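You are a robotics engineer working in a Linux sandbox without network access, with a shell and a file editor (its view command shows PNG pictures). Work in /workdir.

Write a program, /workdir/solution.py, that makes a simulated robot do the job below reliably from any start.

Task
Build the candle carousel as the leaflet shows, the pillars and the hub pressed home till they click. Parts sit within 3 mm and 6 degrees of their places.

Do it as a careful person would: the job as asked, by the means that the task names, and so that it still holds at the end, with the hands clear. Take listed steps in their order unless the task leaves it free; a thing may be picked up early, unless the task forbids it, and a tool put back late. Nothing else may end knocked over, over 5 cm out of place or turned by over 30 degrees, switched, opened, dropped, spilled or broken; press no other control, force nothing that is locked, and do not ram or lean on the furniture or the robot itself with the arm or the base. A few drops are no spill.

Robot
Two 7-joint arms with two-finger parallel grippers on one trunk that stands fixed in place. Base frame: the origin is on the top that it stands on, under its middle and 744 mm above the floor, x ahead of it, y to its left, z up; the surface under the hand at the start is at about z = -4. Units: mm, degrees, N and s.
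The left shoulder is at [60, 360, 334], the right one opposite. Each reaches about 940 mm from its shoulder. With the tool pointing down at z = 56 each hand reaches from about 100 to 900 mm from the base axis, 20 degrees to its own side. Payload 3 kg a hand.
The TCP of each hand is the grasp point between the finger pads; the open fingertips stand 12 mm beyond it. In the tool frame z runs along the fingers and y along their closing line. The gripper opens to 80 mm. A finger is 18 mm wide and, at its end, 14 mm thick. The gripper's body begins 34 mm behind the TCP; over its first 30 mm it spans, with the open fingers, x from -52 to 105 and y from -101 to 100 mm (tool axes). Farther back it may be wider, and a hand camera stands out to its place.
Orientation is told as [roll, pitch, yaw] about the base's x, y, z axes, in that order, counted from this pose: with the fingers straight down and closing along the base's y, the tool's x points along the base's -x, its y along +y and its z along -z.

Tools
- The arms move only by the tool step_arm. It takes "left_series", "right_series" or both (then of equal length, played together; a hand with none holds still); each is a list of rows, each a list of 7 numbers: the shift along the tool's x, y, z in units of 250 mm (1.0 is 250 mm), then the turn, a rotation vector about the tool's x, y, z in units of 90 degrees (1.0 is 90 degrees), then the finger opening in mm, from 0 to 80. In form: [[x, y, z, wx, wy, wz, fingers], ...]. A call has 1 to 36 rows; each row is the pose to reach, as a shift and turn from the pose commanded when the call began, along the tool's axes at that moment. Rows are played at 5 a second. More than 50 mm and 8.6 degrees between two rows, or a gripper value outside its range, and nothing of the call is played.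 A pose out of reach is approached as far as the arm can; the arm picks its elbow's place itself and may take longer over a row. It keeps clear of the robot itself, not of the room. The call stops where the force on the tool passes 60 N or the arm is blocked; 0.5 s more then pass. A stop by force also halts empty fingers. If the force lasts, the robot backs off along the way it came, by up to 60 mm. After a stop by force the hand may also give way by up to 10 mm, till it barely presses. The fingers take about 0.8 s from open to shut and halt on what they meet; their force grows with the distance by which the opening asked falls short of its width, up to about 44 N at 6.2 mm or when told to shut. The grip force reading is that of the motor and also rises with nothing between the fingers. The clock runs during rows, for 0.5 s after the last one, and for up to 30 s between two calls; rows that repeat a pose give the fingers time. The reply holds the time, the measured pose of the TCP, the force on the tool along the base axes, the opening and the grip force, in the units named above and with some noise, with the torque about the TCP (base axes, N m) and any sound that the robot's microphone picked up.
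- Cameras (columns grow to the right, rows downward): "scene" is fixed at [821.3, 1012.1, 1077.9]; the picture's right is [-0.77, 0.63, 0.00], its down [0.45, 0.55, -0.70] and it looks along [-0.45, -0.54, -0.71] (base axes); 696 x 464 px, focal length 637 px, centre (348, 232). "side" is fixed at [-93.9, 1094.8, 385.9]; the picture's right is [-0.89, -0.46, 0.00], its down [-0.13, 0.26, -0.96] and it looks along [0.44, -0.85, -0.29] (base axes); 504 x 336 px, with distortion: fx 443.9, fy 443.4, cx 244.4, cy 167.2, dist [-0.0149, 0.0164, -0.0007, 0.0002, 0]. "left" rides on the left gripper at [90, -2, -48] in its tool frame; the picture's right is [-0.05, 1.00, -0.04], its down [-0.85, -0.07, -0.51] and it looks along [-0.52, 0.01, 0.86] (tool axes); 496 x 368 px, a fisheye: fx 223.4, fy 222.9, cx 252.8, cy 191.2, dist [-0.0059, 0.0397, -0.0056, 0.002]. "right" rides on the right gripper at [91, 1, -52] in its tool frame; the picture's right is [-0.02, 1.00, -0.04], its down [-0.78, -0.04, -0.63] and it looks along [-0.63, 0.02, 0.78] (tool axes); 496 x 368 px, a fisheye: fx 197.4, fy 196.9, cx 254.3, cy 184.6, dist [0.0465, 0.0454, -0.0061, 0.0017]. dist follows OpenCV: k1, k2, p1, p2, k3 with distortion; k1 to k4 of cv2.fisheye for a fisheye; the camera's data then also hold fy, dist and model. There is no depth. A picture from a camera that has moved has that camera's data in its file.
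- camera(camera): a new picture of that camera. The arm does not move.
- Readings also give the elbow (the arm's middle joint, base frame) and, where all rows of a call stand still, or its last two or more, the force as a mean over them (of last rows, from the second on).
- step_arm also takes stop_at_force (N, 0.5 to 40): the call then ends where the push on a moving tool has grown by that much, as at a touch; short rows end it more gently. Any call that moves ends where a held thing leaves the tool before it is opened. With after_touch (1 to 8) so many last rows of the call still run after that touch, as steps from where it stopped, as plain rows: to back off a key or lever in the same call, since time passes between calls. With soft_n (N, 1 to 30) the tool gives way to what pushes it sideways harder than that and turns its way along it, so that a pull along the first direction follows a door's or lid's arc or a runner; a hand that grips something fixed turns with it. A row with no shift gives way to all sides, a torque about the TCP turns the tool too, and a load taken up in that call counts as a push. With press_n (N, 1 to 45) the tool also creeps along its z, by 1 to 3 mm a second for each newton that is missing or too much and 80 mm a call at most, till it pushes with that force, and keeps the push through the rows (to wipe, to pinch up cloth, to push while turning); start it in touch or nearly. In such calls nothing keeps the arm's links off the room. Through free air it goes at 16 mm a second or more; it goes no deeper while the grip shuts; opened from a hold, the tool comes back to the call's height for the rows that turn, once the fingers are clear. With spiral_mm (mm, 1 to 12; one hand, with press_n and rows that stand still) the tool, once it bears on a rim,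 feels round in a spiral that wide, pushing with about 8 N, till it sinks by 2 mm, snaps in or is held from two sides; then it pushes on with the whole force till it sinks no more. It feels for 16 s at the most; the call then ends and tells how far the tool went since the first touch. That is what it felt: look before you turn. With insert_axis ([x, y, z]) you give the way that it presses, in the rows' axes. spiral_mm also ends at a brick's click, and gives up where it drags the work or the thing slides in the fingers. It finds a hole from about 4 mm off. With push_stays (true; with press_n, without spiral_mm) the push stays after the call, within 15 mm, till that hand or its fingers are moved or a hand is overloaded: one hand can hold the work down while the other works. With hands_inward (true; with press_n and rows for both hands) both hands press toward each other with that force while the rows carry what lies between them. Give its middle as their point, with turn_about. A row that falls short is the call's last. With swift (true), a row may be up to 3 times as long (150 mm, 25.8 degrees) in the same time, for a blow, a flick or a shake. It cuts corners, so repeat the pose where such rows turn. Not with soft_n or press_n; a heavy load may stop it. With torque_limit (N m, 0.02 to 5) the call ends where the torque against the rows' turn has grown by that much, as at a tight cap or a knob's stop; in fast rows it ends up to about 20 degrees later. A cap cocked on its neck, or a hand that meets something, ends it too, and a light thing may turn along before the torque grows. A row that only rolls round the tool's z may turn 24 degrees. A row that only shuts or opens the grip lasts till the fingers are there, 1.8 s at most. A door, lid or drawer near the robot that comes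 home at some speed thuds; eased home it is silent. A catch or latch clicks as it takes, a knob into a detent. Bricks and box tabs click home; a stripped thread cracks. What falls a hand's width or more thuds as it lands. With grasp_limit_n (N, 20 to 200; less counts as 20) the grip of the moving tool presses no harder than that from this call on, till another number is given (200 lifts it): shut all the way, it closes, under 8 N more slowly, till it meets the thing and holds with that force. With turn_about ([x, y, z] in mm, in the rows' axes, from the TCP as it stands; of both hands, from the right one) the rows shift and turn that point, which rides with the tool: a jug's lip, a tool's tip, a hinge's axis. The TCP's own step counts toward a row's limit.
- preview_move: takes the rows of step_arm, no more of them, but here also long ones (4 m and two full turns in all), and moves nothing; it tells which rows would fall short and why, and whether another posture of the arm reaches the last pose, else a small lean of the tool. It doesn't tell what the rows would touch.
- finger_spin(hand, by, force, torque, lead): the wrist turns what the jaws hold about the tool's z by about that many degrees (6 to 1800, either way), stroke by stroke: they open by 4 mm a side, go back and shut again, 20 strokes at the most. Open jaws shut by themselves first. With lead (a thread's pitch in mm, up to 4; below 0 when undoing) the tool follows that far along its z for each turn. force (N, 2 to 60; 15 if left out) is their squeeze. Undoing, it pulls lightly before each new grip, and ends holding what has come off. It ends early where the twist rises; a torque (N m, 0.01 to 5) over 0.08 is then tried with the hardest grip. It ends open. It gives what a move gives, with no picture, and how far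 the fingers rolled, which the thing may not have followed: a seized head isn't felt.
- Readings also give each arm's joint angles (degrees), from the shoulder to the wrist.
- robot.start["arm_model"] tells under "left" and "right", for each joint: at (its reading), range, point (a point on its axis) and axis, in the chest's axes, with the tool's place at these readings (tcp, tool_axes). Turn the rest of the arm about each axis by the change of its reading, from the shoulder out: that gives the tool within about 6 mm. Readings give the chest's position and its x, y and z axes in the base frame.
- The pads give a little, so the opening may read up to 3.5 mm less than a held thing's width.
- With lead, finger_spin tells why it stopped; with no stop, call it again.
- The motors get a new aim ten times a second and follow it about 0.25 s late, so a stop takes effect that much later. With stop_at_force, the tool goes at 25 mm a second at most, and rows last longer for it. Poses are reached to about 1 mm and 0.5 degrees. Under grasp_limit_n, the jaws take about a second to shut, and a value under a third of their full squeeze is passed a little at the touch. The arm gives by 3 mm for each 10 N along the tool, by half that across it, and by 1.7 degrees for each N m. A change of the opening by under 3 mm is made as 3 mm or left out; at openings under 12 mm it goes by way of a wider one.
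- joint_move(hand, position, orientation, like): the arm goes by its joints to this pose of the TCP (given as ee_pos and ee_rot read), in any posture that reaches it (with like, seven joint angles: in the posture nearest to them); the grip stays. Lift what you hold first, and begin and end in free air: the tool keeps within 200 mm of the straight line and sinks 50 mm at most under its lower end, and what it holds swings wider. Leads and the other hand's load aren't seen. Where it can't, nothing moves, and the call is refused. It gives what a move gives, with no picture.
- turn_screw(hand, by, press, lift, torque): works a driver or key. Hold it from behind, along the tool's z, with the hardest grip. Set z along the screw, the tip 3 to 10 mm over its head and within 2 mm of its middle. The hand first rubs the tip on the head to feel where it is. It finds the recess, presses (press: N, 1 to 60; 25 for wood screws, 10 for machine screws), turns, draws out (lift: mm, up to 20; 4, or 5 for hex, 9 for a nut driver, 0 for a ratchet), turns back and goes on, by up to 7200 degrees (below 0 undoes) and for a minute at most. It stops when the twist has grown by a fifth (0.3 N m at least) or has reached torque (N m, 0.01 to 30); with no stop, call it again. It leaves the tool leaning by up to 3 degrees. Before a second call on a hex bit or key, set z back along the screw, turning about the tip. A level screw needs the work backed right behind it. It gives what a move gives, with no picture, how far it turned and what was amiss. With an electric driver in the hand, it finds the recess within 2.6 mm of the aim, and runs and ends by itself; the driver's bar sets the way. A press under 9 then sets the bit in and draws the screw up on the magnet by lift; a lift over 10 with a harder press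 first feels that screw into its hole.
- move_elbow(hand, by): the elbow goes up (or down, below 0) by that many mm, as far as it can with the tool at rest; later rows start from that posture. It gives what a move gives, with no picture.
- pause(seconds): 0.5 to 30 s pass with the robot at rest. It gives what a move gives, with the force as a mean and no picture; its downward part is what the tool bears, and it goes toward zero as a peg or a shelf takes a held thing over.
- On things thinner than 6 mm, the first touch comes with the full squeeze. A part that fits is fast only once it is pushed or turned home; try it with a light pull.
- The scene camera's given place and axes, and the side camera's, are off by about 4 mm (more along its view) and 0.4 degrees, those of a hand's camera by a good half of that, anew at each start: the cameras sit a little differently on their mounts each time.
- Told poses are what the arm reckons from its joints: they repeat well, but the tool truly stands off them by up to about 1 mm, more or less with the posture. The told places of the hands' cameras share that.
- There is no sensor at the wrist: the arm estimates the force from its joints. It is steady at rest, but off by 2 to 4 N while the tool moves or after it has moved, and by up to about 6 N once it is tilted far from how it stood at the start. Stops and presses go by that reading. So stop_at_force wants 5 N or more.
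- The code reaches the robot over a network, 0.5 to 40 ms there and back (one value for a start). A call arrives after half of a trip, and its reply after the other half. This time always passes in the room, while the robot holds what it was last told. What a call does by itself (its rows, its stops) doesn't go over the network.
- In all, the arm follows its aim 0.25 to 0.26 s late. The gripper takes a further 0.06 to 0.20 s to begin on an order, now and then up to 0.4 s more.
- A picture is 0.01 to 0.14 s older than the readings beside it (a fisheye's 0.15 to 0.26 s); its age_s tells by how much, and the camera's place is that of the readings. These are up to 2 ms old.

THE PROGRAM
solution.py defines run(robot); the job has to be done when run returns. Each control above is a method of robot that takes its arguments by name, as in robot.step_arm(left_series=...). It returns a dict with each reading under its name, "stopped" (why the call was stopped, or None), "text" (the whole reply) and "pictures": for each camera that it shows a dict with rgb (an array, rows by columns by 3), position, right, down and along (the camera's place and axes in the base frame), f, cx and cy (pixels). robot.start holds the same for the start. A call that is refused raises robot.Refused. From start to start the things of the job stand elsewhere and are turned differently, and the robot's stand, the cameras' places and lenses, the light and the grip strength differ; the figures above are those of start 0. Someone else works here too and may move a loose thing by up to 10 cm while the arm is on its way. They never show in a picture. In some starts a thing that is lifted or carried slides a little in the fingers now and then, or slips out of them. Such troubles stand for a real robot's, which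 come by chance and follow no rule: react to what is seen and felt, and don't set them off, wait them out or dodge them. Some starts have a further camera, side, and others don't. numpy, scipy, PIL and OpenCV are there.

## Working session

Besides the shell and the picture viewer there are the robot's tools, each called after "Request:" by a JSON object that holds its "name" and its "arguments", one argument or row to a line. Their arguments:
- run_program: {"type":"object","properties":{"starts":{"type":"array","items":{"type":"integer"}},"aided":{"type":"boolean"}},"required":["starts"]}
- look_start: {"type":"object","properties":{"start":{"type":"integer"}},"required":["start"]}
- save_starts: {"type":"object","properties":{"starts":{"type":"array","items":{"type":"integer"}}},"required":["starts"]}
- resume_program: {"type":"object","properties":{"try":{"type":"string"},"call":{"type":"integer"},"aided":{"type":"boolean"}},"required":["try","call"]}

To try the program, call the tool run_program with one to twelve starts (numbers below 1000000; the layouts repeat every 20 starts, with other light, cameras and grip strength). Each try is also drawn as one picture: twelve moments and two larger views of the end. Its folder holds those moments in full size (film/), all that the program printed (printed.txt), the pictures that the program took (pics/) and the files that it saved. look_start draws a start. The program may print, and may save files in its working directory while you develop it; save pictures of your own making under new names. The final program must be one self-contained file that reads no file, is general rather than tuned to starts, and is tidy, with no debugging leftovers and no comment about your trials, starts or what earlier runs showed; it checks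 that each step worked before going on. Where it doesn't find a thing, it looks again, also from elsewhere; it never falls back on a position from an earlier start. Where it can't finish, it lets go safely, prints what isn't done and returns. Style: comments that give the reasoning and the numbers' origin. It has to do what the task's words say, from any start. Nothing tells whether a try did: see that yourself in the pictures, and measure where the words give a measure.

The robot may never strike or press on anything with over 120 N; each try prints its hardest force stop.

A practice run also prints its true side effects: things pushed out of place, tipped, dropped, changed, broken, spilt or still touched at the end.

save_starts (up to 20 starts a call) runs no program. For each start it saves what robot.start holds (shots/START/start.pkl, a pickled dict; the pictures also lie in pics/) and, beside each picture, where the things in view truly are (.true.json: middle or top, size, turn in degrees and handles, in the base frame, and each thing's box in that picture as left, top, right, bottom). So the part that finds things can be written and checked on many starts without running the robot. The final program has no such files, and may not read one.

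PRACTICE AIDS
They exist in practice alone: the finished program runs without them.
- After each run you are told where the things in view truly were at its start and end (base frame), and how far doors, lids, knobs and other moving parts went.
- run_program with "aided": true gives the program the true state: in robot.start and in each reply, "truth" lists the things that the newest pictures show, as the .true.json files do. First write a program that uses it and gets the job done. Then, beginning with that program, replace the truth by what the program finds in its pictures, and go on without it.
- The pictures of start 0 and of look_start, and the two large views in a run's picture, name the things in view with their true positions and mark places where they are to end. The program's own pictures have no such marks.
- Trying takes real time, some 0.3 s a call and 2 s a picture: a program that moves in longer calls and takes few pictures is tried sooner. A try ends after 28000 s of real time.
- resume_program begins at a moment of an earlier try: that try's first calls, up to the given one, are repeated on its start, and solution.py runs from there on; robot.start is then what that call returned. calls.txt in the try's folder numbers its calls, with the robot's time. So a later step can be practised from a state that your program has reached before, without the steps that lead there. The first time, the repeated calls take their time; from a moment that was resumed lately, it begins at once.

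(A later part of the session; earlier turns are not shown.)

View /workdir/v/a.png

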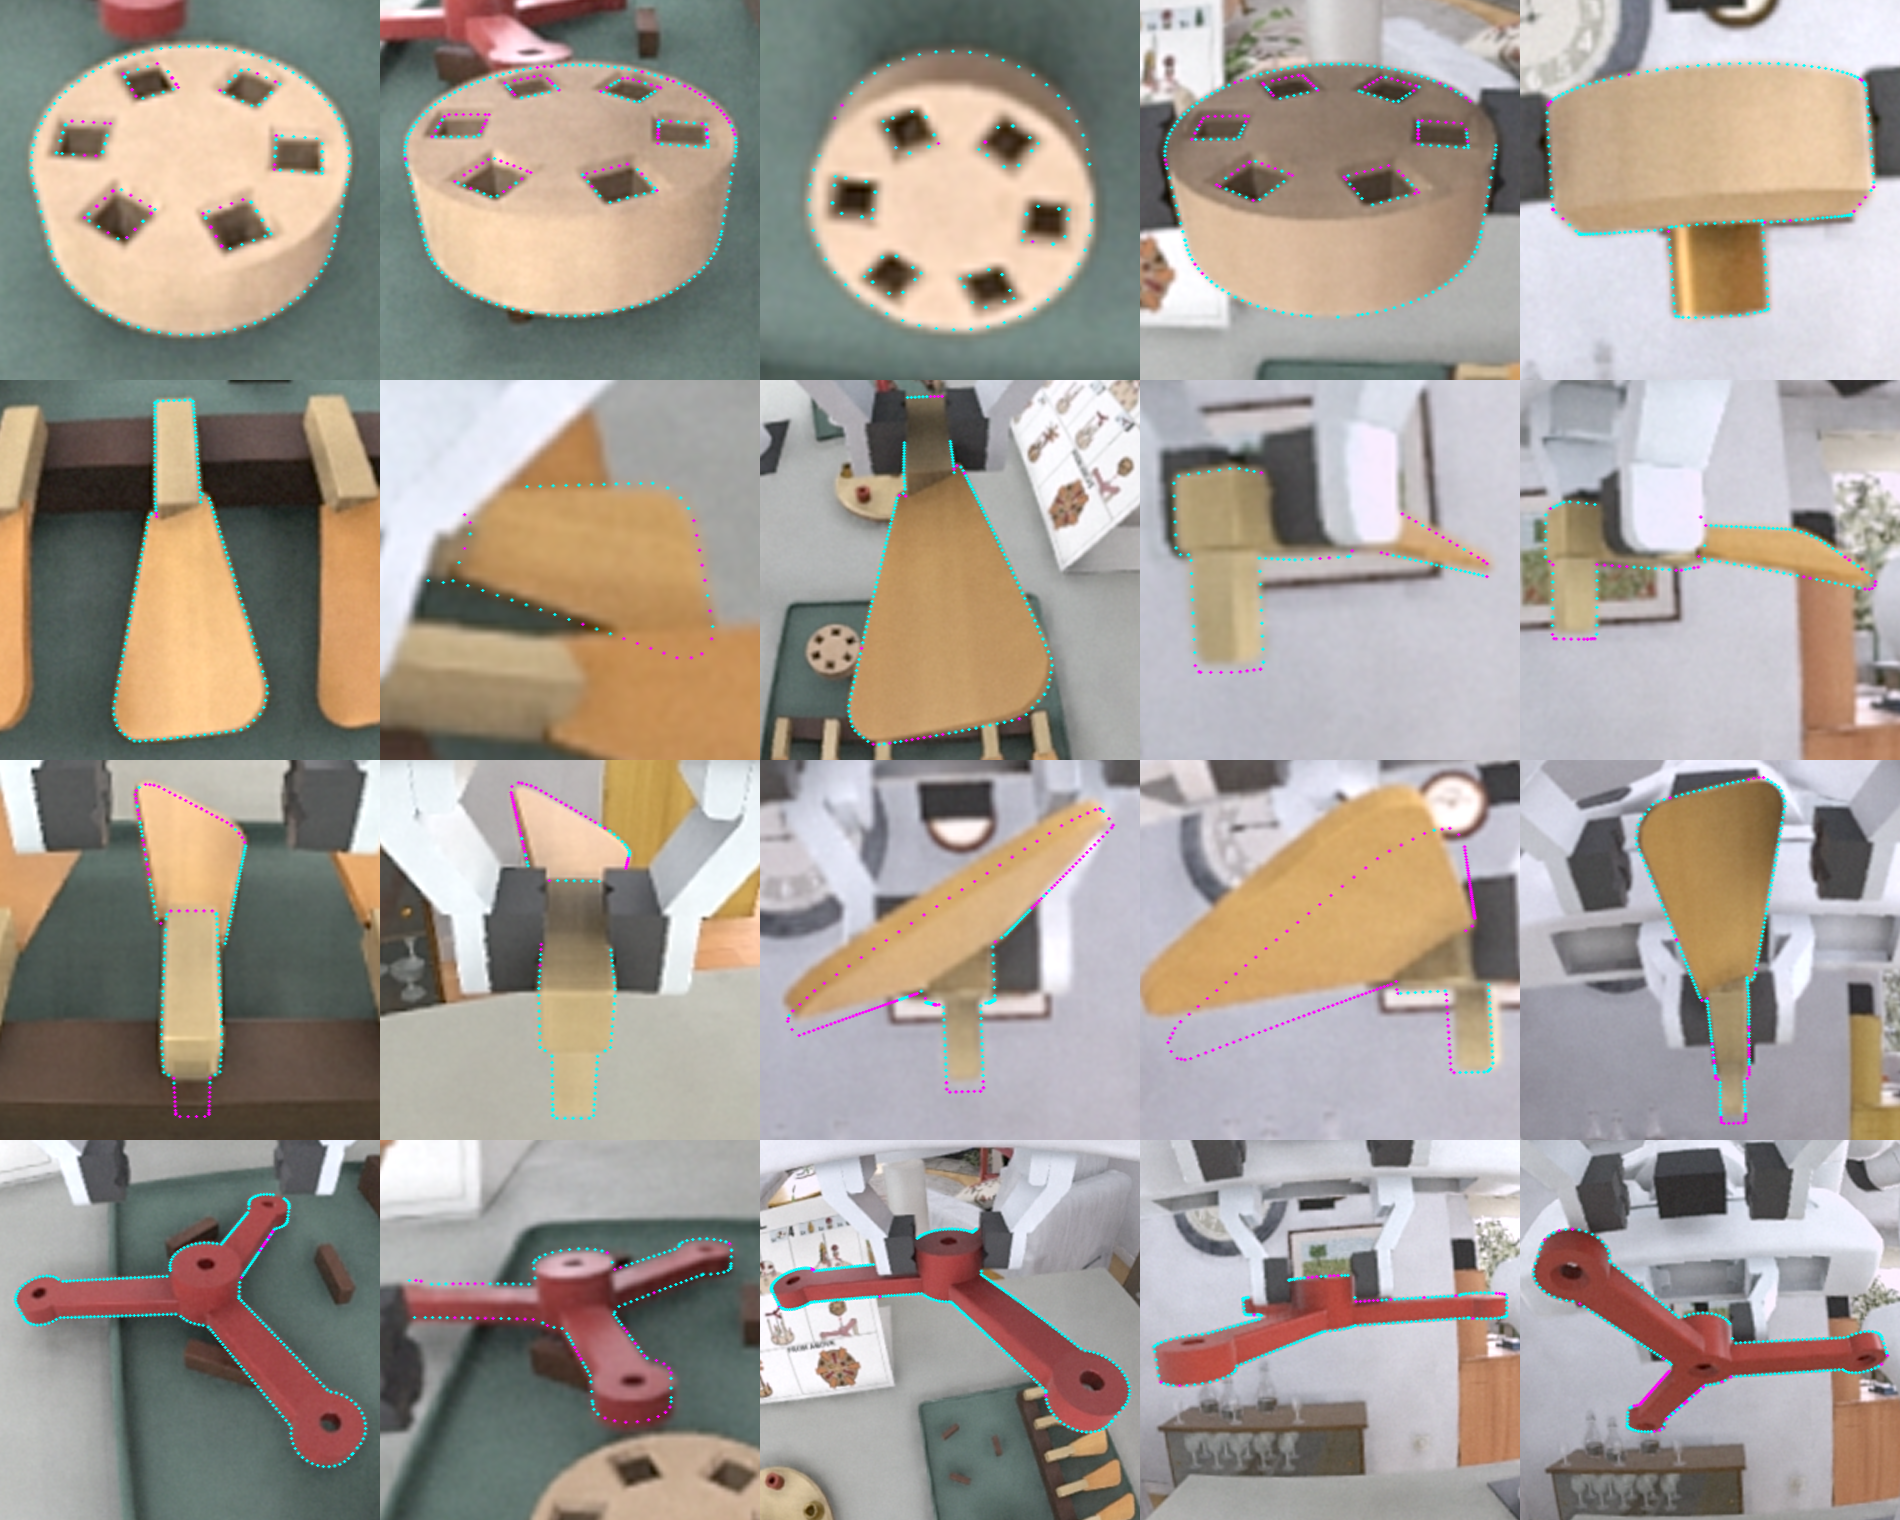

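```bash
cd /workdir/dev && sed -i "s/-95,6,sc7/-95,9.2,sc7/; s/-105,7,.93/-105,10.2,.93/; s/dict(p=3.8,z0=17,z1=29,x0=-5,x1=34,w=6,zc=23,pitch=35,t=1.5,b0=31,w0=10,b1=86,w1=20.5,b2=92,w2=19,b3=94,w3=15)/dict(p=4,z0=17,z1=30,x0=-5.3,x1=34,w=6,zc=24.3,pitch=32,t=1.3,b0=32,w0=9.3,b1=86.5,w1=19.9,b2=91,w2=18.3,b3=94,w3=13.8)/" t10.py && python t10.py vane
cd .. && python - <<'EOF'
s=open('src/e_parts.py').read()
a=s.index('def finger_shape')
s=s[:a].replace("74.0, 80.0, 33.0, 21.0","74.0, 80.0, 35.0, 20.0\nSPOTS = {\"toadstool\": (\"red\", 30), \"bell\": (\"yellow\", 150), \"tree\": (\"green\", 270)}")+'''def disc_solids():
    solids = rod("white", 52, 0, 6.8) + rod("red", 8.6, 6.8, 34.5)
    for paint, angle in SPOTS.values():
        at = polar(PEG_RING, angle)
        solids += rod(paint, 12.1, 6.8, 7, at) + rod("brass", 2.5, 6.8, 16.5, at)
    return solids


def crown_solids():
    solids = rod("red", 13.9, 0, 21)
    for angle in (90, 210, 330):
        solids += rod("red", 11.2, 0, 9, polar(PILLAR_RING, angle))
        solids += box("red", (0, PILLAR_RING), (-7.3, 7.3), (0.2, 8.7), upright((0, 0, 0), angle))
    return solids


def hub_solids():
    solids = rod("brass", 8.6, 0, 16) + turned("wood", [(24.7, 16), (29.1, 20.7), (29.1, 39.2)])
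    for angle in range(0, 360, 60):
        solids += box("dark", (-4.2, 4.2), (-4.2, 4.2), (39.2, 39.3), upright(polar(VANE_RING, angle), angle))
    return solids


def vane_solids():
    """The blade points along x and is pitched about it."""
    blade = [(x, side * y, z) for x, y in ((32, 9.3), (86.5, 19.9), (91, 18.3), (94, 13.8))
             for side in (-1, 1) for z in (-1.2, 1.2)]
    return (box("wood", (-4, 4), (-4, 4), (0, 17)) + box("wood", (-5.3, 34.4), (-6, 6), (17, 30))
            + hull("orange", apply(pose((0, 0, 24.3), turn((31.5, 0, 0))), blade)))


FOOT = rod("wood", 11, 0, 14)
SOLIDS = {
    "base": base_solids(),
    "spindle": turned("steel", [(1.3, 0), (3, 2.5), (3, 202), (2.2, 202), (2.2, 213), (0.8, 215)])
    + rod("brass", 7, 26.8, 30),
    "disc": disc_solids(),
    "bell": FOOT + turned("yellow", [(14.1, 14), (10, 25), (9.5, 33), (8.3, 39.5), (4, 46), (2.8, 46), (2.8, 50)]),
    "toadstool": FOOT + turned("white", [(7.4, 14), (6, 31)]) + turned("red", [(7, 31), (14, 33.5), (13.3, 40.3)])
    + turned("white", [(13.3, 40.3), (11.9, 42.7)]) + turned("red", [(11.9, 42.7), (6.5, 48)]),
    "tree": FOOT + turned("green", [(13.8, 14), (7.5, 29), (11.3, 29.2), (5.9, 44), (7.9, 44.5), (1.3, 62)]),
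    "candle": turned("red", [(5.9, 0), (6.9, 1.5), (7, 66), (3.7, 72.2)]),
    "pillar": turned("wood", [(4.8, 0), (4.8, 16), (8.9, 16), (9, 26.6), (7.1, 32.5), (8.9, 37.6), (7.7, 45.7),
                              (8.6, 94.4), (7.5, 151), (8.9, 154.6), (8.9, 166.4)]) + rod("brass", 2.8, 166.4, 178),
    "crown": crown_solids(),
    "hub": hub_solids(),
    "vane": vane_solids(),
}


'''+s[a:]
open('src/e_parts.py','w').write(s)
EOF
cd dev; cat >> lab.py <<'EOF'
NAMES={'carousel base':'base','spindle':'spindle','carousel disc':'disc','fir tree':'tree','toadstool':'toadstool','wooden bell':'bell','three-armed crown':'crown','vane':'vane','small red candle':'candle'}
def true_pose(t,sc):
    k=NAMES[t['name']]
    if k=='vane': return pose(vec(*t['centre'][:2],t['foot_top_z'][0]+3.2)-polar(44.4*sc,t['yaw']),turn(UP*t['yaw'])@turn((0,2,0)))
    if k=='crown': return upright(vec(*t['centre'])-polar(18.5*sc,t['yaw'],10.5*sc),t['yaw']+30)
    return tpose(t)
EOF
cat > t11.py <<'EOF'
from lab import *
import lab
lab.PAINT_TABLE[:-1,2:]*=1.6
out={}
for s in STARTS:
    V,sc,B=calrun(s); SH={k:Shape(v,sc) for k,v in SOLIDS.items()}
    for tag,v in V.items():
        if 'left_cal' in tag and s in (2,5,6,9,19): continue
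        th=[(NAMES[t['name']],true_pose(t,sc)) for t in v.truth if t['name'] in NAMES]
        for k,T in th:
            if norm(T[:3,3]-v.eye)>400: continue
            S=Sighting(SH[k],[v],T,(1,1,.5,*[4*(k in('crown','spindle'))]*2,1),[(SH[a],b) for a,b in th],reaches=(3,2))
            if S.count<10 or S.agreement<.4: continue
            l=S.lines[0]; t=View.sample(v.tint,v.pixels(apply(S.pose,l.points-2*l.outward)))
            for p in set(l.paint): out.setdefault((k,list(PAINTS)[p]),[]).append(t[l.paint==p])
pickle.dump(out,open('/tmp/tints.pkl','wb'))
for k,L in sorted(out.items(),key=lambda kv:kv[0][::-1]):
    t=np.vstack(L); h=np.degrees(np.arctan2(t[:,1],t[:,0])); m=np.median(h); h=m+wrap(h-m); q=(3,15,50,85,97)
    print(k,len(L),'hue',np.percentile(h,q).round(),'sat',np.percentile(norm(t[:,:2]),q))
EOF
time python t11.py
```

```text
p=4.1(0.1), z0=17.6(0.2), z1=31.0(0.2), x0=-4.9(0.3), x1=34.8(0.4), w=6.0(0.1), zc=24.8(0.3), pitch=30.4(0.5), t=0.7(0.2), b0=31.8(0.4), w0=9.2(0.1), b1=86.2(0.5), w1=19.8(0.1), b2=90.7(0.5), w2=18.0(0.3), b3=93.8(0.4), w3=13.5(0.3)
agree [0.91 0.96 0.7  0.83 0.74 0.85 0.8  0.42 0.68 0.72 0.46 0.85]
('base', 'brass') 84 hue [-77. -74. -68. -61. -54.] sat [0.38 0.55 0.71 0.93 1.16]
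('disc', 'brass') 73 hue [-106.  -90.  -70.  -36.  -10.] sat [0.2  0.34 0.57 0.96 1.43]
('spindle', 'brass') 46 hue [-83. -75. -64. -57. -45.] sat [0.15 0.3  0.45 0.59 0.74]
('disc', 'green') 67 hue [-145. -141. -135. -128. -109.] sat [0.17 0.29 0.45 0.54 0.67]
('tree', 'green') 32 hue [-150. -146. -141. -137. -130.] sat [0.31 0.41 0.53 0.64 0.72]
('vane', 'orange') 205 hue [-68. -64. -56. -50. -43.] sat [0.39 0.49 0.61 0.77 0.9 ]
('base', 'red') 84 hue [-45. -33. -15.   2.   9.] sat [0.45 0.61 0.77 0.93 1.04]
('candle', 'red') 130 hue [-47. -19.  -5.  10.  17.] sat [0.29 0.45 0.83 1.05 1.26]
('crown', 'red') 59 hue [-30. -23.  -6.   2.   5.] sat [0.2  0.58 0.76 0.89 1.01]
('disc', 'red') 66 hue [-18.  -9.   1.  11.  13.] sat [0.23 0.45 0.68 0.83 0.93]
('toadstool', 'red') 25 hue [-37. -21. -11.   8.  10.] sat [0.15 0.26 0.5  0.77 0.96]
('spindle', 'steel') 48 hue [-194. -168.  -61.   19.  101.] sat [0.01 0.02 0.05 0.35 0.53]
('disc', 'white') 74 hue [-41.  88. 137. 193. 217.] sat [0.01 0.02 0.03 0.08 0.17]
('toadstool', 'white') 15 hue [-105.  -72.  -23.    2.    8.] sat [0.02 0.04 0.16 0.35 0.43]
('base', 'wood') 84 hue [-72. -68. -61. -52. -47.] sat [0.21 0.25 0.3  0.35 0.4 ]
('bell', 'wood') 14 hue [-93. -81. -76. -70. -65.] sat [0.2  0.26 0.51 0.62 0.67]
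('toadstool', 'wood') 25 hue [-92. -77. -66. -48. -30.] sat [0.17 0.21 0.28 0.36 0.4 ]
('tree', 'wood') 19 hue [-124. -115.  -96.  -71.  -68.] sat [0.14 0.21 0.3  0.41 0.44]
('vane', 'wood') 206 hue [-72. -69. -62. -52. -30.] sat [0.24 0.29 0.35 0.43 0.5 ]
('bell', 'yellow') 25 hue [-85. -82. -79. -74. -69.] sat [0.38 0.58 0.79 1.01 1.14]
('disc', 'yellow') 64 hue [-80. -78. -73. -68. -65.] sat [0.28 0.47 0.68 0.94 1.21]
real	0m14.131s
user	0m14.776s
sys	0m0.192s
```

```bash
cd /workdir && python - <<'EOF'
s=open('src/d_solid.py').read()
a=s.index('# Paints as'); b=s.index('PAINT = {')
s=s[:a]+'''# A colour is the point (ln(red / green), ln(blue / green)) of a balanced picture; it hardly moves with
# shading or exposure. A paint is a sector of that plane, which holds some 90% of its pixels:
# (direction, half angle, least and greatest distance from grey).
PAINTS = {
    "red": (-6, 25, 0.4, 3),
    "wood": (-61, 15, 0.2, 0.55),
    "brass": (-68, 16, 0.4, 3),
    "yellow": (-78, 11, 0.5, 3),
    "orange": (-55, 15, 0.35, 1.1),
    "green": (-138, 13, 0.35, 3),
    "tray": (-172, 14, 0.15, 0.6),
    "brown": (-28, 20, 0.15, 0.55),
    "print": (-40, 35, 0.15, 3),
    "steel": (0, 180, 1e-3, 0.35),
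    "white": (0, 180, 1e-3, 0.13),
    "dark": (0, 180, 1e-3, 3),
}
'''+s[b:]
s=s.replace('''        self.hulls, self.edges = [], []
        for corners, paint in (data for kind, data in solids if kind == "hull"):
            mesh = ConvexHull(corners * scale)
''','''        self.hulls, self.edges = [], []
        self.core = [spot for cone in self.cones for spot in self._core(*cone)]  # (point, paint) well inside
        for corners, paint in (data for kind, data in solids if kind == "hull"):
            mesh = ConvexHull(corners * scale)
            self.core += [(0.4 * mesh.points.mean(0) + 0.6 * corner, paint) for corner in mesh.points[::3]]
''')
s=s.replace('''    @staticmethod
    def _ring(''','''    @staticmethod
    def _core(x, y, r0, z0, r1, z1, paint):
        if r1 > 20:
            return [(vec(x, y, 0) + polar(0.85 * r1, angle, z1), int(paint)) for angle in range(0, 360, 60)]
        return [(point, int(paint)) for point in spread(vec(x, y, z0), vec(x, y, z1), 15)[0]]

    @staticmethod
    def _ring(''')
open('src/d_solid.py','w').write(s)

s=open('src/e_parts.py').read()
s=s.replace('(0, 17)) + box("wood", (-5.3, 34.4), (-6, 6), (17, 30))','(0, 17.5)) + box("wood", (-5, 34.8), (-6, 6), (17.5, 31))').replace('(0, 0, 24.3), turn((31.5','(0, 0, 24.6), turn((30.4').replace('(-1.2, 1.2)','(-1, 1)').replace('((32, 9.3), (86.5, 19.9), (91, 18.3), (94, 13.8))','((32, 9.2), (86.2, 19.7), (90.7, 18), (93.8, 13.5))')
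open('src/e_parts.py','w').write(s)

s=open('src/f_vision.py').read()
a=s.index('    a, b, spread_a'); b=s.index('def edge_likeness')
s=s[:a]+'''    hue, half_angle, least, greatest = np.moveaxis(PAINT_TABLE[paint], -1, 0)
    strength = np.hypot(tint[..., 0], tint[..., 1]) + 1e-3
    off_hue = np.abs(wrap(np.degrees(np.arctan2(tint[..., 1], tint[..., 0])) - hue)) - half_angle
    misfit = ((np.maximum(off_hue, 0) / 10) ** 2 + (np.maximum(1 - strength / least, 0) / 0.35) ** 2
              + (np.maximum(strength - greatest, 0) / 0.12) ** 2)
    return 1 / (1 + misfit ** 2)


'''+s[b:]
s=s.replace('''        self.load = []  # (shape, pose) of what the hand held
''','''        self.load = []  # (shape, pose) of what the hand held
        self._patches = {}
''')
s=s.replace('''        return values.reshape(*pixels.shape[:-1], 3)
''','''        return values.reshape(*pixels.shape[:-1], *image.shape[2:])

    def patches(self, paint):
        """A picture that is high where this paint stands out from what is around it."""
        if paint not in self._patches:
            like = likeness(self.tint, paint).astype(np.float32)
            if paint in (PAINT["steel"], PAINT["dark"]):
                # Neither has a colour of its own: they are thin things darker than their ground.
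                ground = cv2.morphologyEx(self.tint[..., 2], cv2.MORPH_CLOSE, np.ones((11, 11)))
                like *= np.clip((ground - self.tint[..., 2]) / 0.25, 0, 1)
            self._patches[paint] = cv2.GaussianBlur(like, (0, 0), 1.2) - 0.6 * cv2.blur(like, (41, 41))
        return self._patches[paint]
''')
s=s.replace('''    def __init__(self, view, shape, T, others=(), spacing=2.5):
        self.view = view
''','''    def __init__(self, view, shape, T, others=(), spacing=2.5, offset=np.eye(4)):
        """The shape stands at T @ offset, the points are kept in T's frame; others may hide some."""
        self.view = view
        T = T @ offset
''')
a=s.index('        for other, place in [(view.hand'); b=s.index('        self.paint = np.where(flip')
s=s[:a]+'''        for other, place in [(view.hand, view.tool), *others]:
            free &= view.cast(other, place, probes)[0].min(0, initial=np.inf) > distance[keep] - 3
        keep[keep] = free
        self.points = apply(offset, local[keep])
        self.outward = (np.where(flip[:, None], -across, across) @ T[:3, :3] @ offset[:3, :3].T)[keep]
'''+s[b:]
s=s.replace("points, tangent = apply(T, local), tangent @ T[:3, :3]\n","points, tangent = apply(T, local), tangent @ T[:3, :3].T\n")
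a=s.index('class Sighting'); b=s.index('def calibrate')
s=s[:a]+'''class Sighting:
    """A pose fitted to some views. agreement: the share of the visible outline that lies on edges."""

    def __init__(self, members, views, guess, doubt, others=(), about=None, start=None, reach=4.0, in_hand=False):
        """members: (shape, offset) pairs that move as one. start: a better first pose than guess.

        doubt: by how many mm and degrees guess may be off, along the axes of the frame about.
        reach: how many mm from the first outline its edges are sought. in_hand: poses are in the tool's frame.
        """
        about = pose(guess[:3, 3]) if about is None else about
        # The seventh unknown: blur makes all of an outline seem up to a third of a pixel wider or thinner.
        doubt = np.maximum(vec(*doubt, 0.3), 1e-4)
        x = np.zeros(7)
        if start is not None:
            lead = inverse(about) @ start @ inverse(guess) @ about
            x[:6] = np.r_[lead[:3, 3], turn_of(lead[:3, :3])] / doubt[:6]

        def place(x, view):
            T = nudged(guess, (x * doubt)[:6], about)
            return view.tool @ T if in_hand else T

        def misses(x):
            places = {view: place(x, view) for view in views}
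            return np.concatenate([line.misses(places[line.view]) for line in lines]) + x[6] * doubt[6]

        self.pose, self.agreement, self.count, self.visible, self.lines = guess, 0.0, 0, 0.0, []
        for share in (1, 0.6, 0.3) if reach < 5 else (1, 0.7, 0.4, 0.15):
            lines = [Outline(view, shape, place(x, view), [*others, *([] if in_hand else view.load)], offset=offset)
                     for view in views for shape, offset in members]
            self.visible = max(len(line.points) / line.whole for line in lines[::len(members)])
            lines = [line for line in lines if len(line.points)]
            if not lines:
                return
            for line in lines:
                T = place(x, line.view)
                distance = norm(apply(T, line.points.mean(0)) - line.view.eye)
                pixels = np.clip(round(share * reach * line.view.camera.focal[0] / distance), 2, 14)
                line.find_edges(T, pixels)
            trust = np.concatenate([line.trust for line in lines])
            x = least_misses(misses, trust, x, pixels)
        self.pose, self.lines, self.count = nudged(guess, (x * doubt)[:6], about), lines, len(trust)
        self.agreement = (np.minimum(trust / 0.3, 1) * (np.abs(misses(x)) < 1.3)).sum() / (len(trust) + 3)


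'''+s[b:]
open('src/f_vision.py','w').write(s)
EOF
cd dev; rm -f ../v/a.png /tmp/cal*.pkl; python - <<'EOF'
from lab import *
ims=[]
for s in (0,3,7):
    V,sc,B=calrun(s)
    for k in ('left_survey','right_survey'): ims.append(cv2.resize(V[k].raw[::-1,::-1,::-1].copy(),None,fx=1.3,fy=1.3))
save(ims[::2]+ims[1::2],'../v/a.png',3)
EOF
```

```text
(no output)
```

View /workdir/v/a.png

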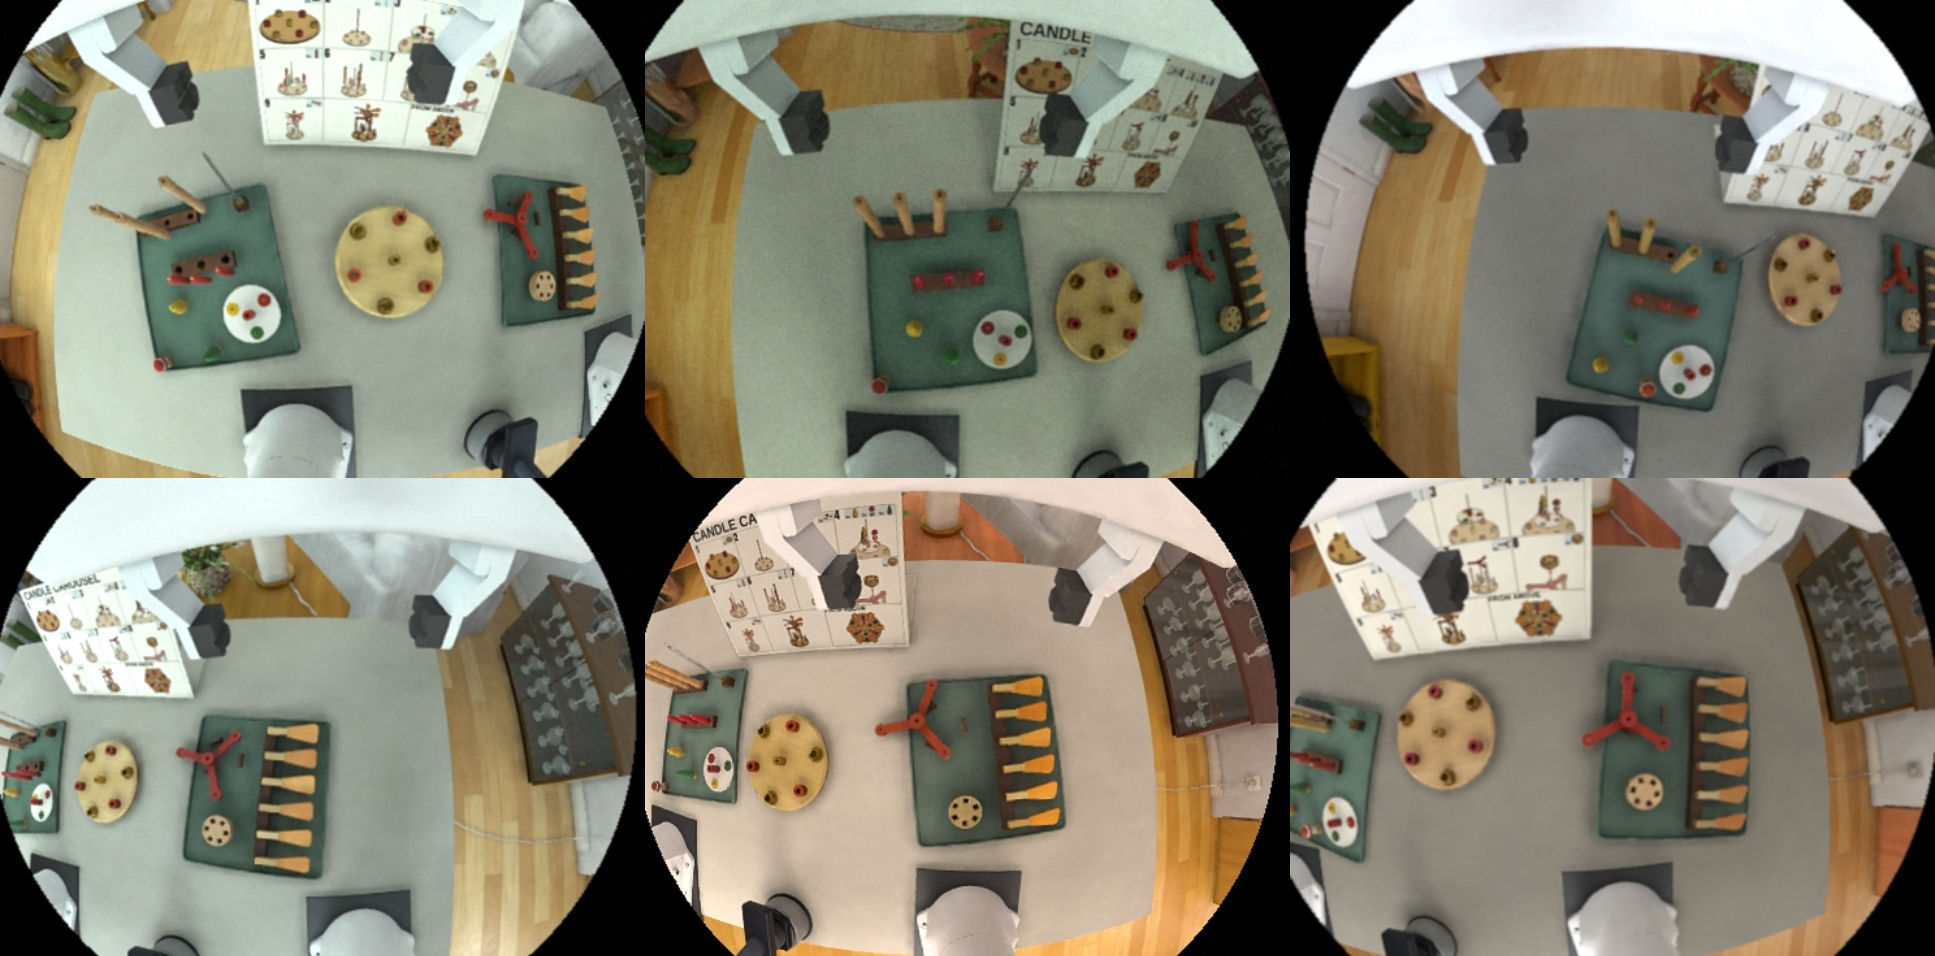

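```bash
cd /workdir/dev; rm -f ../v/a.png; python - <<'EOF'
s=open('t6.py').read()
s=s.replace("B=dict(h=18.5,rt=90,hb=15,ha=9,R=93,pr=70,cr=76,sr=10.4,sh=36.5,br=8,bh=43,cu=9.5,ch=34,dr=14,dh=1.5)","B=dict(h=22.7,rt=94.2,hb=17.1,ha=14.5,R=100,pr=74,cr=80,sr=11.3,sh=40.3,br=8.8,bh=46.4,cu=10.4,ch=38.1,dr=15.3,dh=1.)").replace("/186","/200").replace("Pd=dict(t=9.7,x=8.7,z0=-4.7,z1=12,c=2.0)","Pd=dict(t=9.45,x=8.65,z0=-5.85,z1=11)")
s=s.replace("    lab.PAD.update(d); return finger_shape(w)","""    import inspect
    g=dict(vars(lab)); exec(inspect.getsource(finger_shape).replace('9.45',"D['t']").replace('8.65',"D['x']").replace('6.65',"D['x']-2").replace('-5.85',"D['z0']").replace('ys, 9)',"ys,D['z1']-2)").replace('ys, 11)',"ys,D['z1'])"),g); g['D']=d; return g['finger_shape'](w)""").replace("(4,3,3,2,2,2)","(3,2,2,2)")
open('t6.py','w').write(s)
s=open('t9.py').read()
s=s.replace("d['fr'],0,16","d['fr'],0,14").replace("[(14,16),(10,24),(9,32),(7.5,40),(3.5,46)]","[(14.1,14),(10,25),(9.5,33),(8.3,39.5),(4,46)]").replace("2.3,45,50","2.8,45,50").replace("rod('white',d['sr'],16,32)","turned('white',[(d['sr'],14),(6,32)])").replace("(13.5,16.5),(8.5,30),(11,31),(6,43),(7.5,44),(.5,62)","(13.8,14),(7.5,29),(11.3,29.2),(5.9,44),(7.9,44.5),(1.3,62)")
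open('t9.py','w').write(s)
s=open('t10.py').read().replace("lab.PAINT_TABLE[:-1,2:]*=1.4\n","").replace("ring=33,spot=11","ring=35,spot=12")
open('t10.py','w').write(s)
EOF
(python t6.py > /tmp/o6 2>&1 &) ; python t9.py; python t10.py disc candle pillar hub spindle vane crown; sleep 20; cat /tmp/o6; python - <<'EOF'
from lab import *
V,sc,B=calrun(0); l,r=V['left_survey'],V['right_survey']
a=tri([(l,vec(265,145)/1.3),(r,vec(73,218)/1.3)])[0]; b=tri([(l,vec(476,154)/1.3),(r,vec(192,220)/1.3)])[0]; print(a,b,norm(a-b))
sh=Shape(box('white',(0,3),(-210,210),(0,297)))
G=pose((a+b)/2,turn(UP*(bearing(a-b)-90))@turn((0,30,0)))
S=Sighting([(sh,np.eye(4))],list(V.values()),G,(10,10,10,2,5,3),reach=15); print(S.pose,lean_of(S.pose),S.agreement)
ims=[]
for v in (l,r):
    P=apply(S.pose,np.stack(np.broadcast_arrays(0,np.linspace(230,-230,920)[None],np.linspace(310,-10,640)[:,None]),-1)); im=cv2.remap(v.raw,v.pixels(P).astype(np.float32),None,cv2.INTER_CUBIC)[:,:,::-1].copy()
    ims.append(im)
save(ims,'../v/a.png',2)
EOF
```

```text
r0=14.1(0.1), z0=13.3(0.3), r1=10.2(0.5), z1=25.9(1.6), r2=9.4(0.2), z2=34.4(1.3), r3=8.5(0.3), z3=37.9(1.0), r4=5.5(0.6), z4=44.4(1.0), fr=11.0(0.1)
agree [0.94 0.95 1.   0.96 1.   0.91 1.   0.93 0.96 0.98]
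r0=7.0(1.8), z0=31.0(1.8), r1=14.1(0.2), z1=33.0(0.4), r2=13.3(0.1), z2=39.6(0.3), r3=12.0(0.1), z3=42.1(0.3), r4=6.7(1.0), z4=48.3(1.1), r5=1.0(1.8), z5=48.0(1.8), fr=11.0(0.1), sr=7.2(0.2)
agree [0.96 0.99 0.93 1.   0.78 0.97 0.86 0.74 0.84 0.88]
r0=13.9(0.1), z0=13.6(0.4), r1=6.8(1.1), z1=28.7(1.7), r2=11.5(0.2), z2=29.0(0.8), r3=5.5(0.8), z3=43.8(1.7), r4=7.9(0.1), z4=44.6(0.5), r5=1.4(0.3), z5=61.9(0.6), fr=11.1(0.1)
agree [0.94 0.98 0.89 0.87 0.88 0.88 0.92 0.92 0.94 0.91]
h=6.8(0.2), sr=8.6(0.1), sh=35.1(0.3), ring=35.0(0.0), spot=12.0(0.0), pr=2.4(0.1), ph=16.6(0.4)
agree [0.91 0.95 0.54 0.66 0.96 0.98 0.93 0.97 0.94 0.96]
r0=5.8(0.3), r1=6.8(0.1), r2=7.0(0.1), z2=66.0(0.5), r3=3.6(0.3), z3=72.4(0.4)
agree [0.99 0.99 1.   0.97]
r0=8.9(0.2), z0=15.7(0.5), r1=9.0(0.2), z1=27.8(1.0), r2=7.0(0.5), z2=32.1(1.2), r3=8.9(0.2), z3=37.7(0.9), r4=7.8(0.1), z4=45.3(1.4), r5=8.6(0.1), z5=94.4(1.3), r6=7.3(0.2), z6=149.6(1.6), r7=7.4(0.5), z7=151.5(1.4), r8=8.9(0.2), z8=154.9(0.7), r9=8.9(0.1), z9=166.7(0.4), pr=4.8(0.2), br=2.8(0.1), bh=178.1(0.6)
agree [0.94 0.97 0.85 0.89 0.72 0.83]
sr=8.7(0.1), z0=16.2(0.2), r0=24.8(0.3), r=29.2(0.1), z1=20.8(0.2), h=39.1(0.2), ring=19.8(0.1), a=4.7(0.1)
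agree [0.82 0.73 0.97 0.96 0.78]
p=4.0(0.1), z0=17.7(0.2), z1=31.0(0.2), x0=-5.1(0.3), x1=35.0(0.5), w=6.0(0.0), zc=24.8(0.2), pitch=30.4(0.4), t=1.1(0.1), b0=32.0(0.4), w0=9.1(0.1), b1=86.0(0.4), w1=19.6(0.1), b2=90.7(0.5), w2=17.6(0.3), b3=93.5(0.3), w3=13.3(0.3)
agree [0.94 0.98 0.74 0.95 0.92 0.92 0.94 0.64 0.98 0.85 0.95 0.96]
br=13.9(0.1), bh=20.9(0.2), er=11.2(0.1), eh=9.1(0.1), w=7.3(0.1), a0=0.3(0.1), a1=8.7(0.1)
agree [0.85 1.   0.91 0.98 1.  ]
[[ -0.27  -0.95   0.13 412.14]
 [  0.96  -0.27  -0.03 -82.8 ]
 [  0.06   0.12   0.99  10.59]
 [  0.     0.     0.     1.  ]]
r=2.9(0.1), t=201.8(1.7), tr=2.2(0.1), c0=27.0(0.6), c1=30.2(0.7)
agree [0.86 0.93 0.78 0.8 ]
0 rms 0.342978045677702
1 rms 0.23292914053190938
2 rms 0.23141959280401087
3 rms 0.23220329647367313
{'h': 22.49, 'rt': 94.44, 'hb': 16.97, 'ha': 15.0, 'R': 100.0, 'pr': 74.05, 'cr': 80.17, 'sr': 11.36, 'sh': 39.98, 'br': 8.85, 'bh': 46.04, 'cu': 10.43, 'ch': 37.84, 'dr': 15.3, 'dh': 1.05, 't': 9.01, 'x': 9.82, 'z0': -5.15, 'z1': 5.81} [0.12 0.07 0.12 0.37 0.03 0.03 0.02 0.13 0.03 0.14 0.04 0.14 0.02 0.11 0.03 0.06 0.06 0.36]
[ 0.8  -0.97  1.06 -0.17  0.09 -0.03 -0.18 -0.02  0.01  0.06 -0.  ] [1.24 1.48 3.02 0.13 0.16 0.2  0.51 0.35 0.36 0.44 0.15]
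[586.67 384.28   2.52] [548.2  -21.85   5.81] 407.96296812249733
[[  0.84   0.1    0.54 568.49]
 [ -0.08   1.    -0.06 177.89]
 [ -0.54   0.     0.84   3.69]
 [  0.     0.     0.     1.  ]] 32.593862132171914 0.8539969171491285
```

View /workdir/v/a.png

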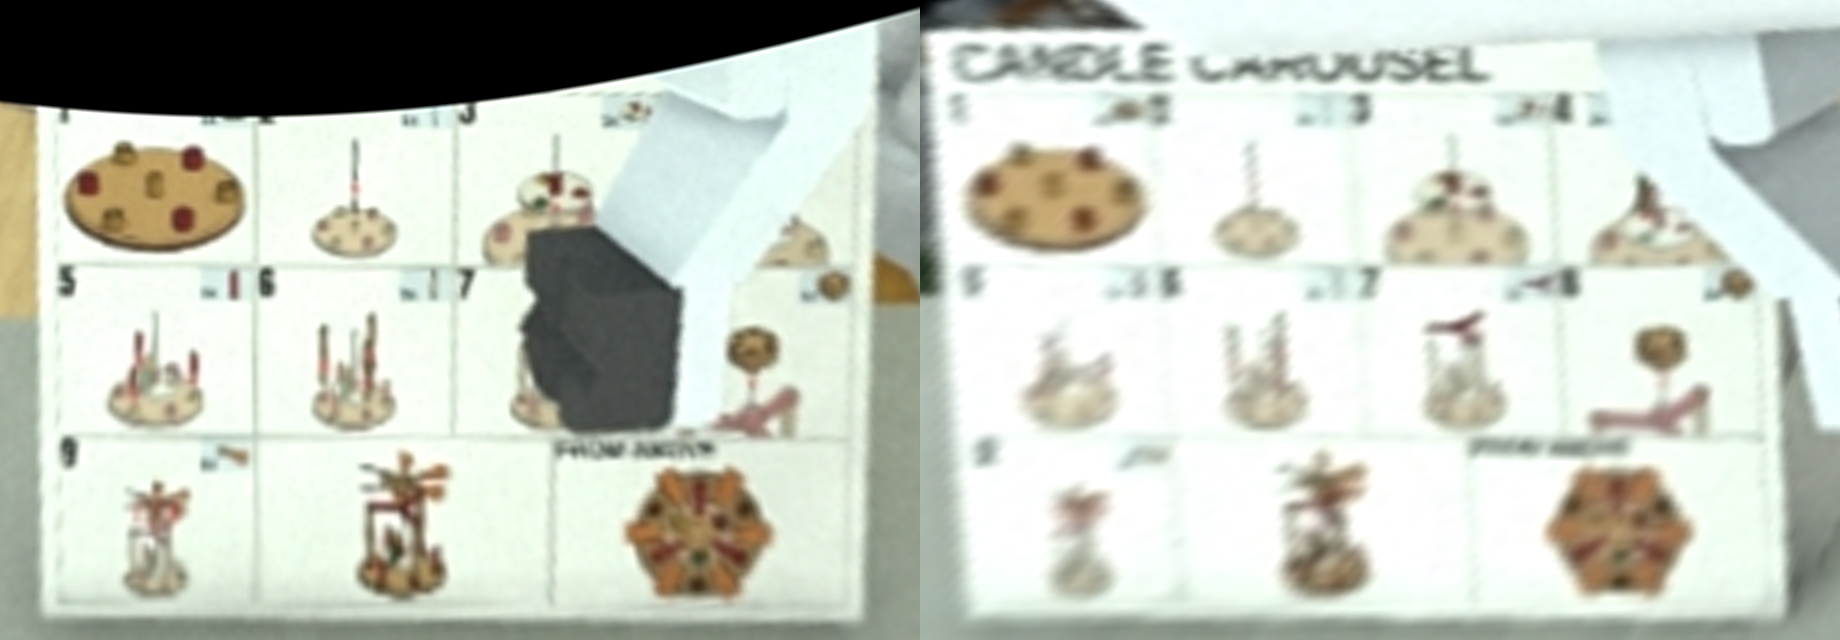

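```bash
cd /workdir && python - <<'EOF'
s=open('src/e_parts.py').read()
s=s.replace('''[(100, 14.5), (100, 17.1), (94.2, 22.7)]) + rod("brass", 8.8, 22.7, 46.4)''','''[(100, 14.8), (100, 17), (94.4, 22.5)]) + rod("brass", 8.8, 22.5, 46)''').replace('11.3, 22.7, 40.3','11.3, 22.5, 40').replace('15.3, 22.7, 23.7, cup) + rod("brass", 10.4, 22.7, 38.1','15.3, 22.5, 23.5, cup) + rod("brass", 10.4, 22.5, 38')
s=s.replace('(-4.2, 4.2), (-4.2, 4.2)','(-4.6, 4.6), (-4.6, 4.6)').replace('(14.1, 14), (10, 25), (9.5, 33), (8.3, 39.5), (4, 46), (2.8, 46), (2.8, 50)','(14.1, 13.5), (10.2, 25), (9.4, 34), (8.4, 38.5), (5, 45), (2.8, 45), (2.8, 50)')
s=s.replace('(14, 33.5), (13.3, 40.3)','(14, 33), (13.3, 39.7)').replace('(13.3, 40.3), (11.9, 42.7)','(13.3, 39.7), (12, 42.2)').replace('(11.9, 42.7), (6.5, 48)','(12, 42.2), (6.7, 48)').replace('(13.8, 14), (7.5, 29), (11.3, 29.2), (5.9, 44), (7.9, 44.5)','(13.9, 13.7), (7, 29), (11.4, 29), (5.7, 44.5), (7.9, 44.5)')
s=s.replace('''FOOT = rod''','''def leaflet_solids():
    """An A3 sheet that leans back by 32.5 degrees, with its boldest drawings as ellipses."""
    sheet = pose((0, 0, 8), turn((0, 32.5, 0)))
    solids = box("white", (0, 5), (-207, 207), (0, 297), sheet)
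    angles = np.radians(np.arange(0, 360, 45))
    for y, z, wide, high in ((152, 211, 47, 28), (-119, 44, 35, 35), (29, 23, 23, 14), (-146, 136, 13, 12)):
        solids += hull("print", apply(sheet, [(x, y + wide * np.cos(a), z + high * np.sin(a))
                                              for a in angles for x in (-0.1, 0)]))
    return solids


FOOT = rod''').replace('''    "base": base_solids(),''','''    "leaflet": leaflet_solids(),
    "base": base_solids(),''')
open('src/e_parts.py','w').write(s)
s=open('src/f_vision.py').read()
s=s.replace('vec(picture["cx"], picture["cy"])','vec(picture["cx"], picture["cy"]) - 0.5  # told from the corner of the first pixel')
s=s.replace('''    # The mount is said to be off by a good 2 mm and 0.2 degrees; half a pixel adds 0.15 degrees.
    doubt = vec(4, 4, 4, 0.35, 0.35, 0.35,''','''    # The mount is said to be off by a good 2 mm, more along the view, and by 0.2 degrees.
    doubt = vec(3, 3, 5, 0.3, 0.3, 0.3,''')
s+='''

def likely_places(shape, views, stances, centre, radius):
    """Poses near centre at which the views show the shape's paints, the likeliest first.

    Each of the stances, poses over the origin, is tried at every point of a 3 mm grid.
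    """
    step = 3.0 if shape.radius < 200 else 9.0
    ticks = np.arange(-radius - shape.radius, radius + shape.radius, step)
    cells = (grid(ticks, ticks, [0]) + vec(*centre[:2], 0)).reshape(len(ticks), -1, 3)
    sights, layers = {}, {}

    def layer(height, paint):
        if height not in sights:
            pixels = [view.pixels(cells + height * UP) for view in views]
            weights = np.array([view.shows(at) * (300 / norm(cells - view.eye)) ** 4
                                for view, at in zip(views, pixels)])
            sights[height] = list(zip(views, pixels, weights / (weights.sum(0) + 0.05)))
        if (height, paint) not in layers:
            layers[height, paint] = sum(weight * View.sample(view.patches(paint), at)
                                        for view, at, weight in sights[height]).astype(np.float32)
        return layers[height, paint]

    best, which = np.zeros(cells.shape[:2]), np.zeros(cells.shape[:2], int)
    for index, stance in enumerate(stances):
        score = 0
        for point, paint in shape.core:
            x, y, z = apply(stance, point)
            score = score + np.roll(layer(5 * round(z / 5), paint), (round(-x / step), round(-y / step)), (0, 1))
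        which[score > best] = index
        best = np.maximum(best, score)
    peaks = (best == ndimage.maximum_filter(best, 7)) & (best > 0.1 * len(shape.core))
    peaks &= norm(cells[..., :2] - centre[:2]) < radius
    return [shifted(stances[which[peaks][k]], cells[peaks][k]) for k in np.argsort(-best[peaks])[:200]]
'''
open('src/f_vision.py','w').write(s)
EOF
cd dev; rm -f /tmp/cal*.pkl; python - <<'EOF'
import pickle,numpy as np
np.set_printoptions(suppress=True,precision=0,linewidth=200)
A=np.array([np.r_[s['left_ee_pos'],s['left_ee_rot'],s['right_ee_pos'],s['right_ee_rot'],s['chest position']] for s in (pickle.load(open(f'../shots/{i}/start.pkl','rb')) for i in range(20))]); print(A.min(0),A.max(0),sep='\n')
s=pickle.load(open('../shots/0/start.pkl','rb')); print(s['arm_model']['left']); print([k for k in s])
EOF
cat > t12.py <<'EOF'
from lab import *
N=dict(base=1,leaflet=1,disc=1,crown=1,hub=1,vane=6,pillar=3,toadstool=1,bell=1,tree=1,candle=3,spindle=1)
def stances(k,z):
    per,stp={'base':(120,8),'disc':(360,12),'crown':(120,6),'hub':(60,10),'vane':(360,6),'spindle':(360,30)}.get(k,(1,1))
    h={'base':0,'leaflet':0,'crown':11,'vane':13.2}.get(k,4.7); lean={'spindle':2.5,'vane':2}.get(k,0)
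    return [pose((0,0,z+h),turn(UP*a)@turn((0,lean,0))) for a in (range(0,per,stp) if k!='leaflet' else range(-30,31,4))]
for s in map(int,sys.argv[1:]):
    V,sc,B=calrun(s); vs=[v for k,v in V.items() if 'cal' not in k]; SH={k:Shape(v,1 if k=='leaflet' else sc) for k,v in SOLIDS.items()}
    tr={}
    for v in vs:
        for t in v.truth:
            if t['name'] in NAMES: tr.setdefault(NAMES[t['name']],[]).append(true_pose(t,sc))
    known=[]; print('start',s)
    for k,n in N.items():
        t0=time.time(); sh=SH[k]; C=likely_places(sh,vs,stances(k,B[2,3]),vec(350,0,0),720); t1=time.time(); res=[]
        for i,T in enumerate(C):
            if any(o.distance(apply(inverse(P)@T,sh.skin)).min()<-3 for o,P in known if norm(P[:3,3]-T[:3,3])<o.radius+sh.radius): continue
            mid=apply(T,sh.middle); near=sorted(vs,key=lambda v:norm(v.eye-mid))[:3 if k!='leaflet' else 8]
            S=Sighting([(sh,np.eye(4))],near,T,(6,6,6,8,8,10) if k=='crown' else (15,15,3,1,1,6) if k=='leaflet' else (6,6,3,3,3,10),known,pose(mid),reach=14 if k=='leaflet' else 8 if k=='crown' else 5)
            res.append((S.agreement,i,S.pose))
            if len(res)>=n+4: break
        res.sort(key=lambda r:-r[0]); known+=[(sh,r[2]) for r in res[:n]]
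        err=[min(norm(apply(r[2],sh.middle)-apply(P,sh.middle)) for P in tr[k]) for r in res[:n]] if k in tr else [0]
        print(' ',k,f'{t1-t0:.1f}s {time.time()-t1:.1f}s worst true {res[n-1][0]:.2f} rank {max(r[1] for r in res[:n])} best false {res[n][0] if len(res)>n else 0:.2f} err {max(err):.1f}',(res[0][2][:3,3],round(bearing(res[0][2][:3,0]))) if k=='leaflet' else '')
EOF
python t12.py 0
```

```text
[ 314.  -24.  251.   -0.   -0.   -0.  445. -443.  256.   -0.   -0.   -0.   -0.   -0.  334.]
[674. 436. 343.   0.   0.   0. 642.   0. 349.   0.   0.   0.   0.   0. 334.]
{'at': [4.06, -57.71, -19.38, 165.47, -17.26, 71.57, -0.88], 'range': [[-164.0, 164.0], [-99.0, 99.0], [-164.0, 164.0], [6.0, 174.0], [-164.0, 164.0], [-33.0, 179.0], [-209.0, 119.0]], 'point': [[60.0, 360.0, 0.0], [60.0, 360.0, 0.0], [-206.5, 378.9, 168.8], [-163.1, 403.3, 234.6], [225.6, 434.3, 187.6], [225.6, 434.3, 187.6], [313.5, 435.9, 80.5]], 'axis': [[0.0, 0.0, -1.0], [0.0708, 0.9975, 0.0], [0.8432, -0.0598, -0.5342], [-0.1101, 0.9535, -0.2805], [-0.9483, -0.0162, 0.3171], [-0.0167, 0.9999, 0.001], [0.001, -0.001, 1.0]], 'slides': [False, False, False, False, False, False, False], 'tcp': [313.4, 436.0, -19.5], 'tool_axes': [[-1.0, -0.0014, 0.001], [-0.0014, 1.0, 0.001], [-0.001, 0.001, -1.0]]}
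['stopped', 'text', 'clock', 'left_ee_pos', 'left_ee_rot', 'left_wrist_force', 'left_ft_torque', 'left_gripper_width', 'left_gripper_force', 'left_joint angles', 'left_elbow', 'right_ee_pos', 'right_ee_rot', 'right_wrist_force', 'right_ft_torque', 'right_gripper_width', 'right_gripper_force', 'right_joint angles', 'right_elbow', 'chest position', 'chest axes', 'pictures', 'arm_model']
start 0
  base 1.4s 0.4s worst true 0.96 rank 0 best false 0.11 err 1.3 
  leaflet 0.7s 1.1s worst true 0.86 rank 2 best false 0.13 err 0.0 (array([570.98, 178.12,  -5.89]), -5)
  disc 1.2s 0.3s worst true 0.97 rank 0 best false 0.20 err 0.9 
  crown 0.6s 0.3s worst true 0.97 rank 0 best false 0.25 err 2.5 
  hub 0.8s 0.3s worst true 0.98 rank 0 best false 0.10 err 0.0 
  vane 1.7s 0.4s worst true 0.88 rank 5 best false 0.50 err 1.6 
  pillar 3.9s 0.4s worst true 0.89 rank 2 best false 0.26 err 0.0 
  toadstool 1.2s 0.2s worst true 0.78 rank 2 best false 0.39 err 0.5 
  bell 1.3s 0.2s worst true 0.95 rank 0 best false 0.71 err 1.1 
  tree 0.9s 0.2s worst true 0.86 rank 0 best false 0.30 err 0.5 
  candle 1.5s 0.3s worst true 0.87 rank 2 best false 0.40 err 2.1 
  spindle 4.5s 0.3s worst true 0.85 rank 0 best false 0.38 err 2.3 
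```

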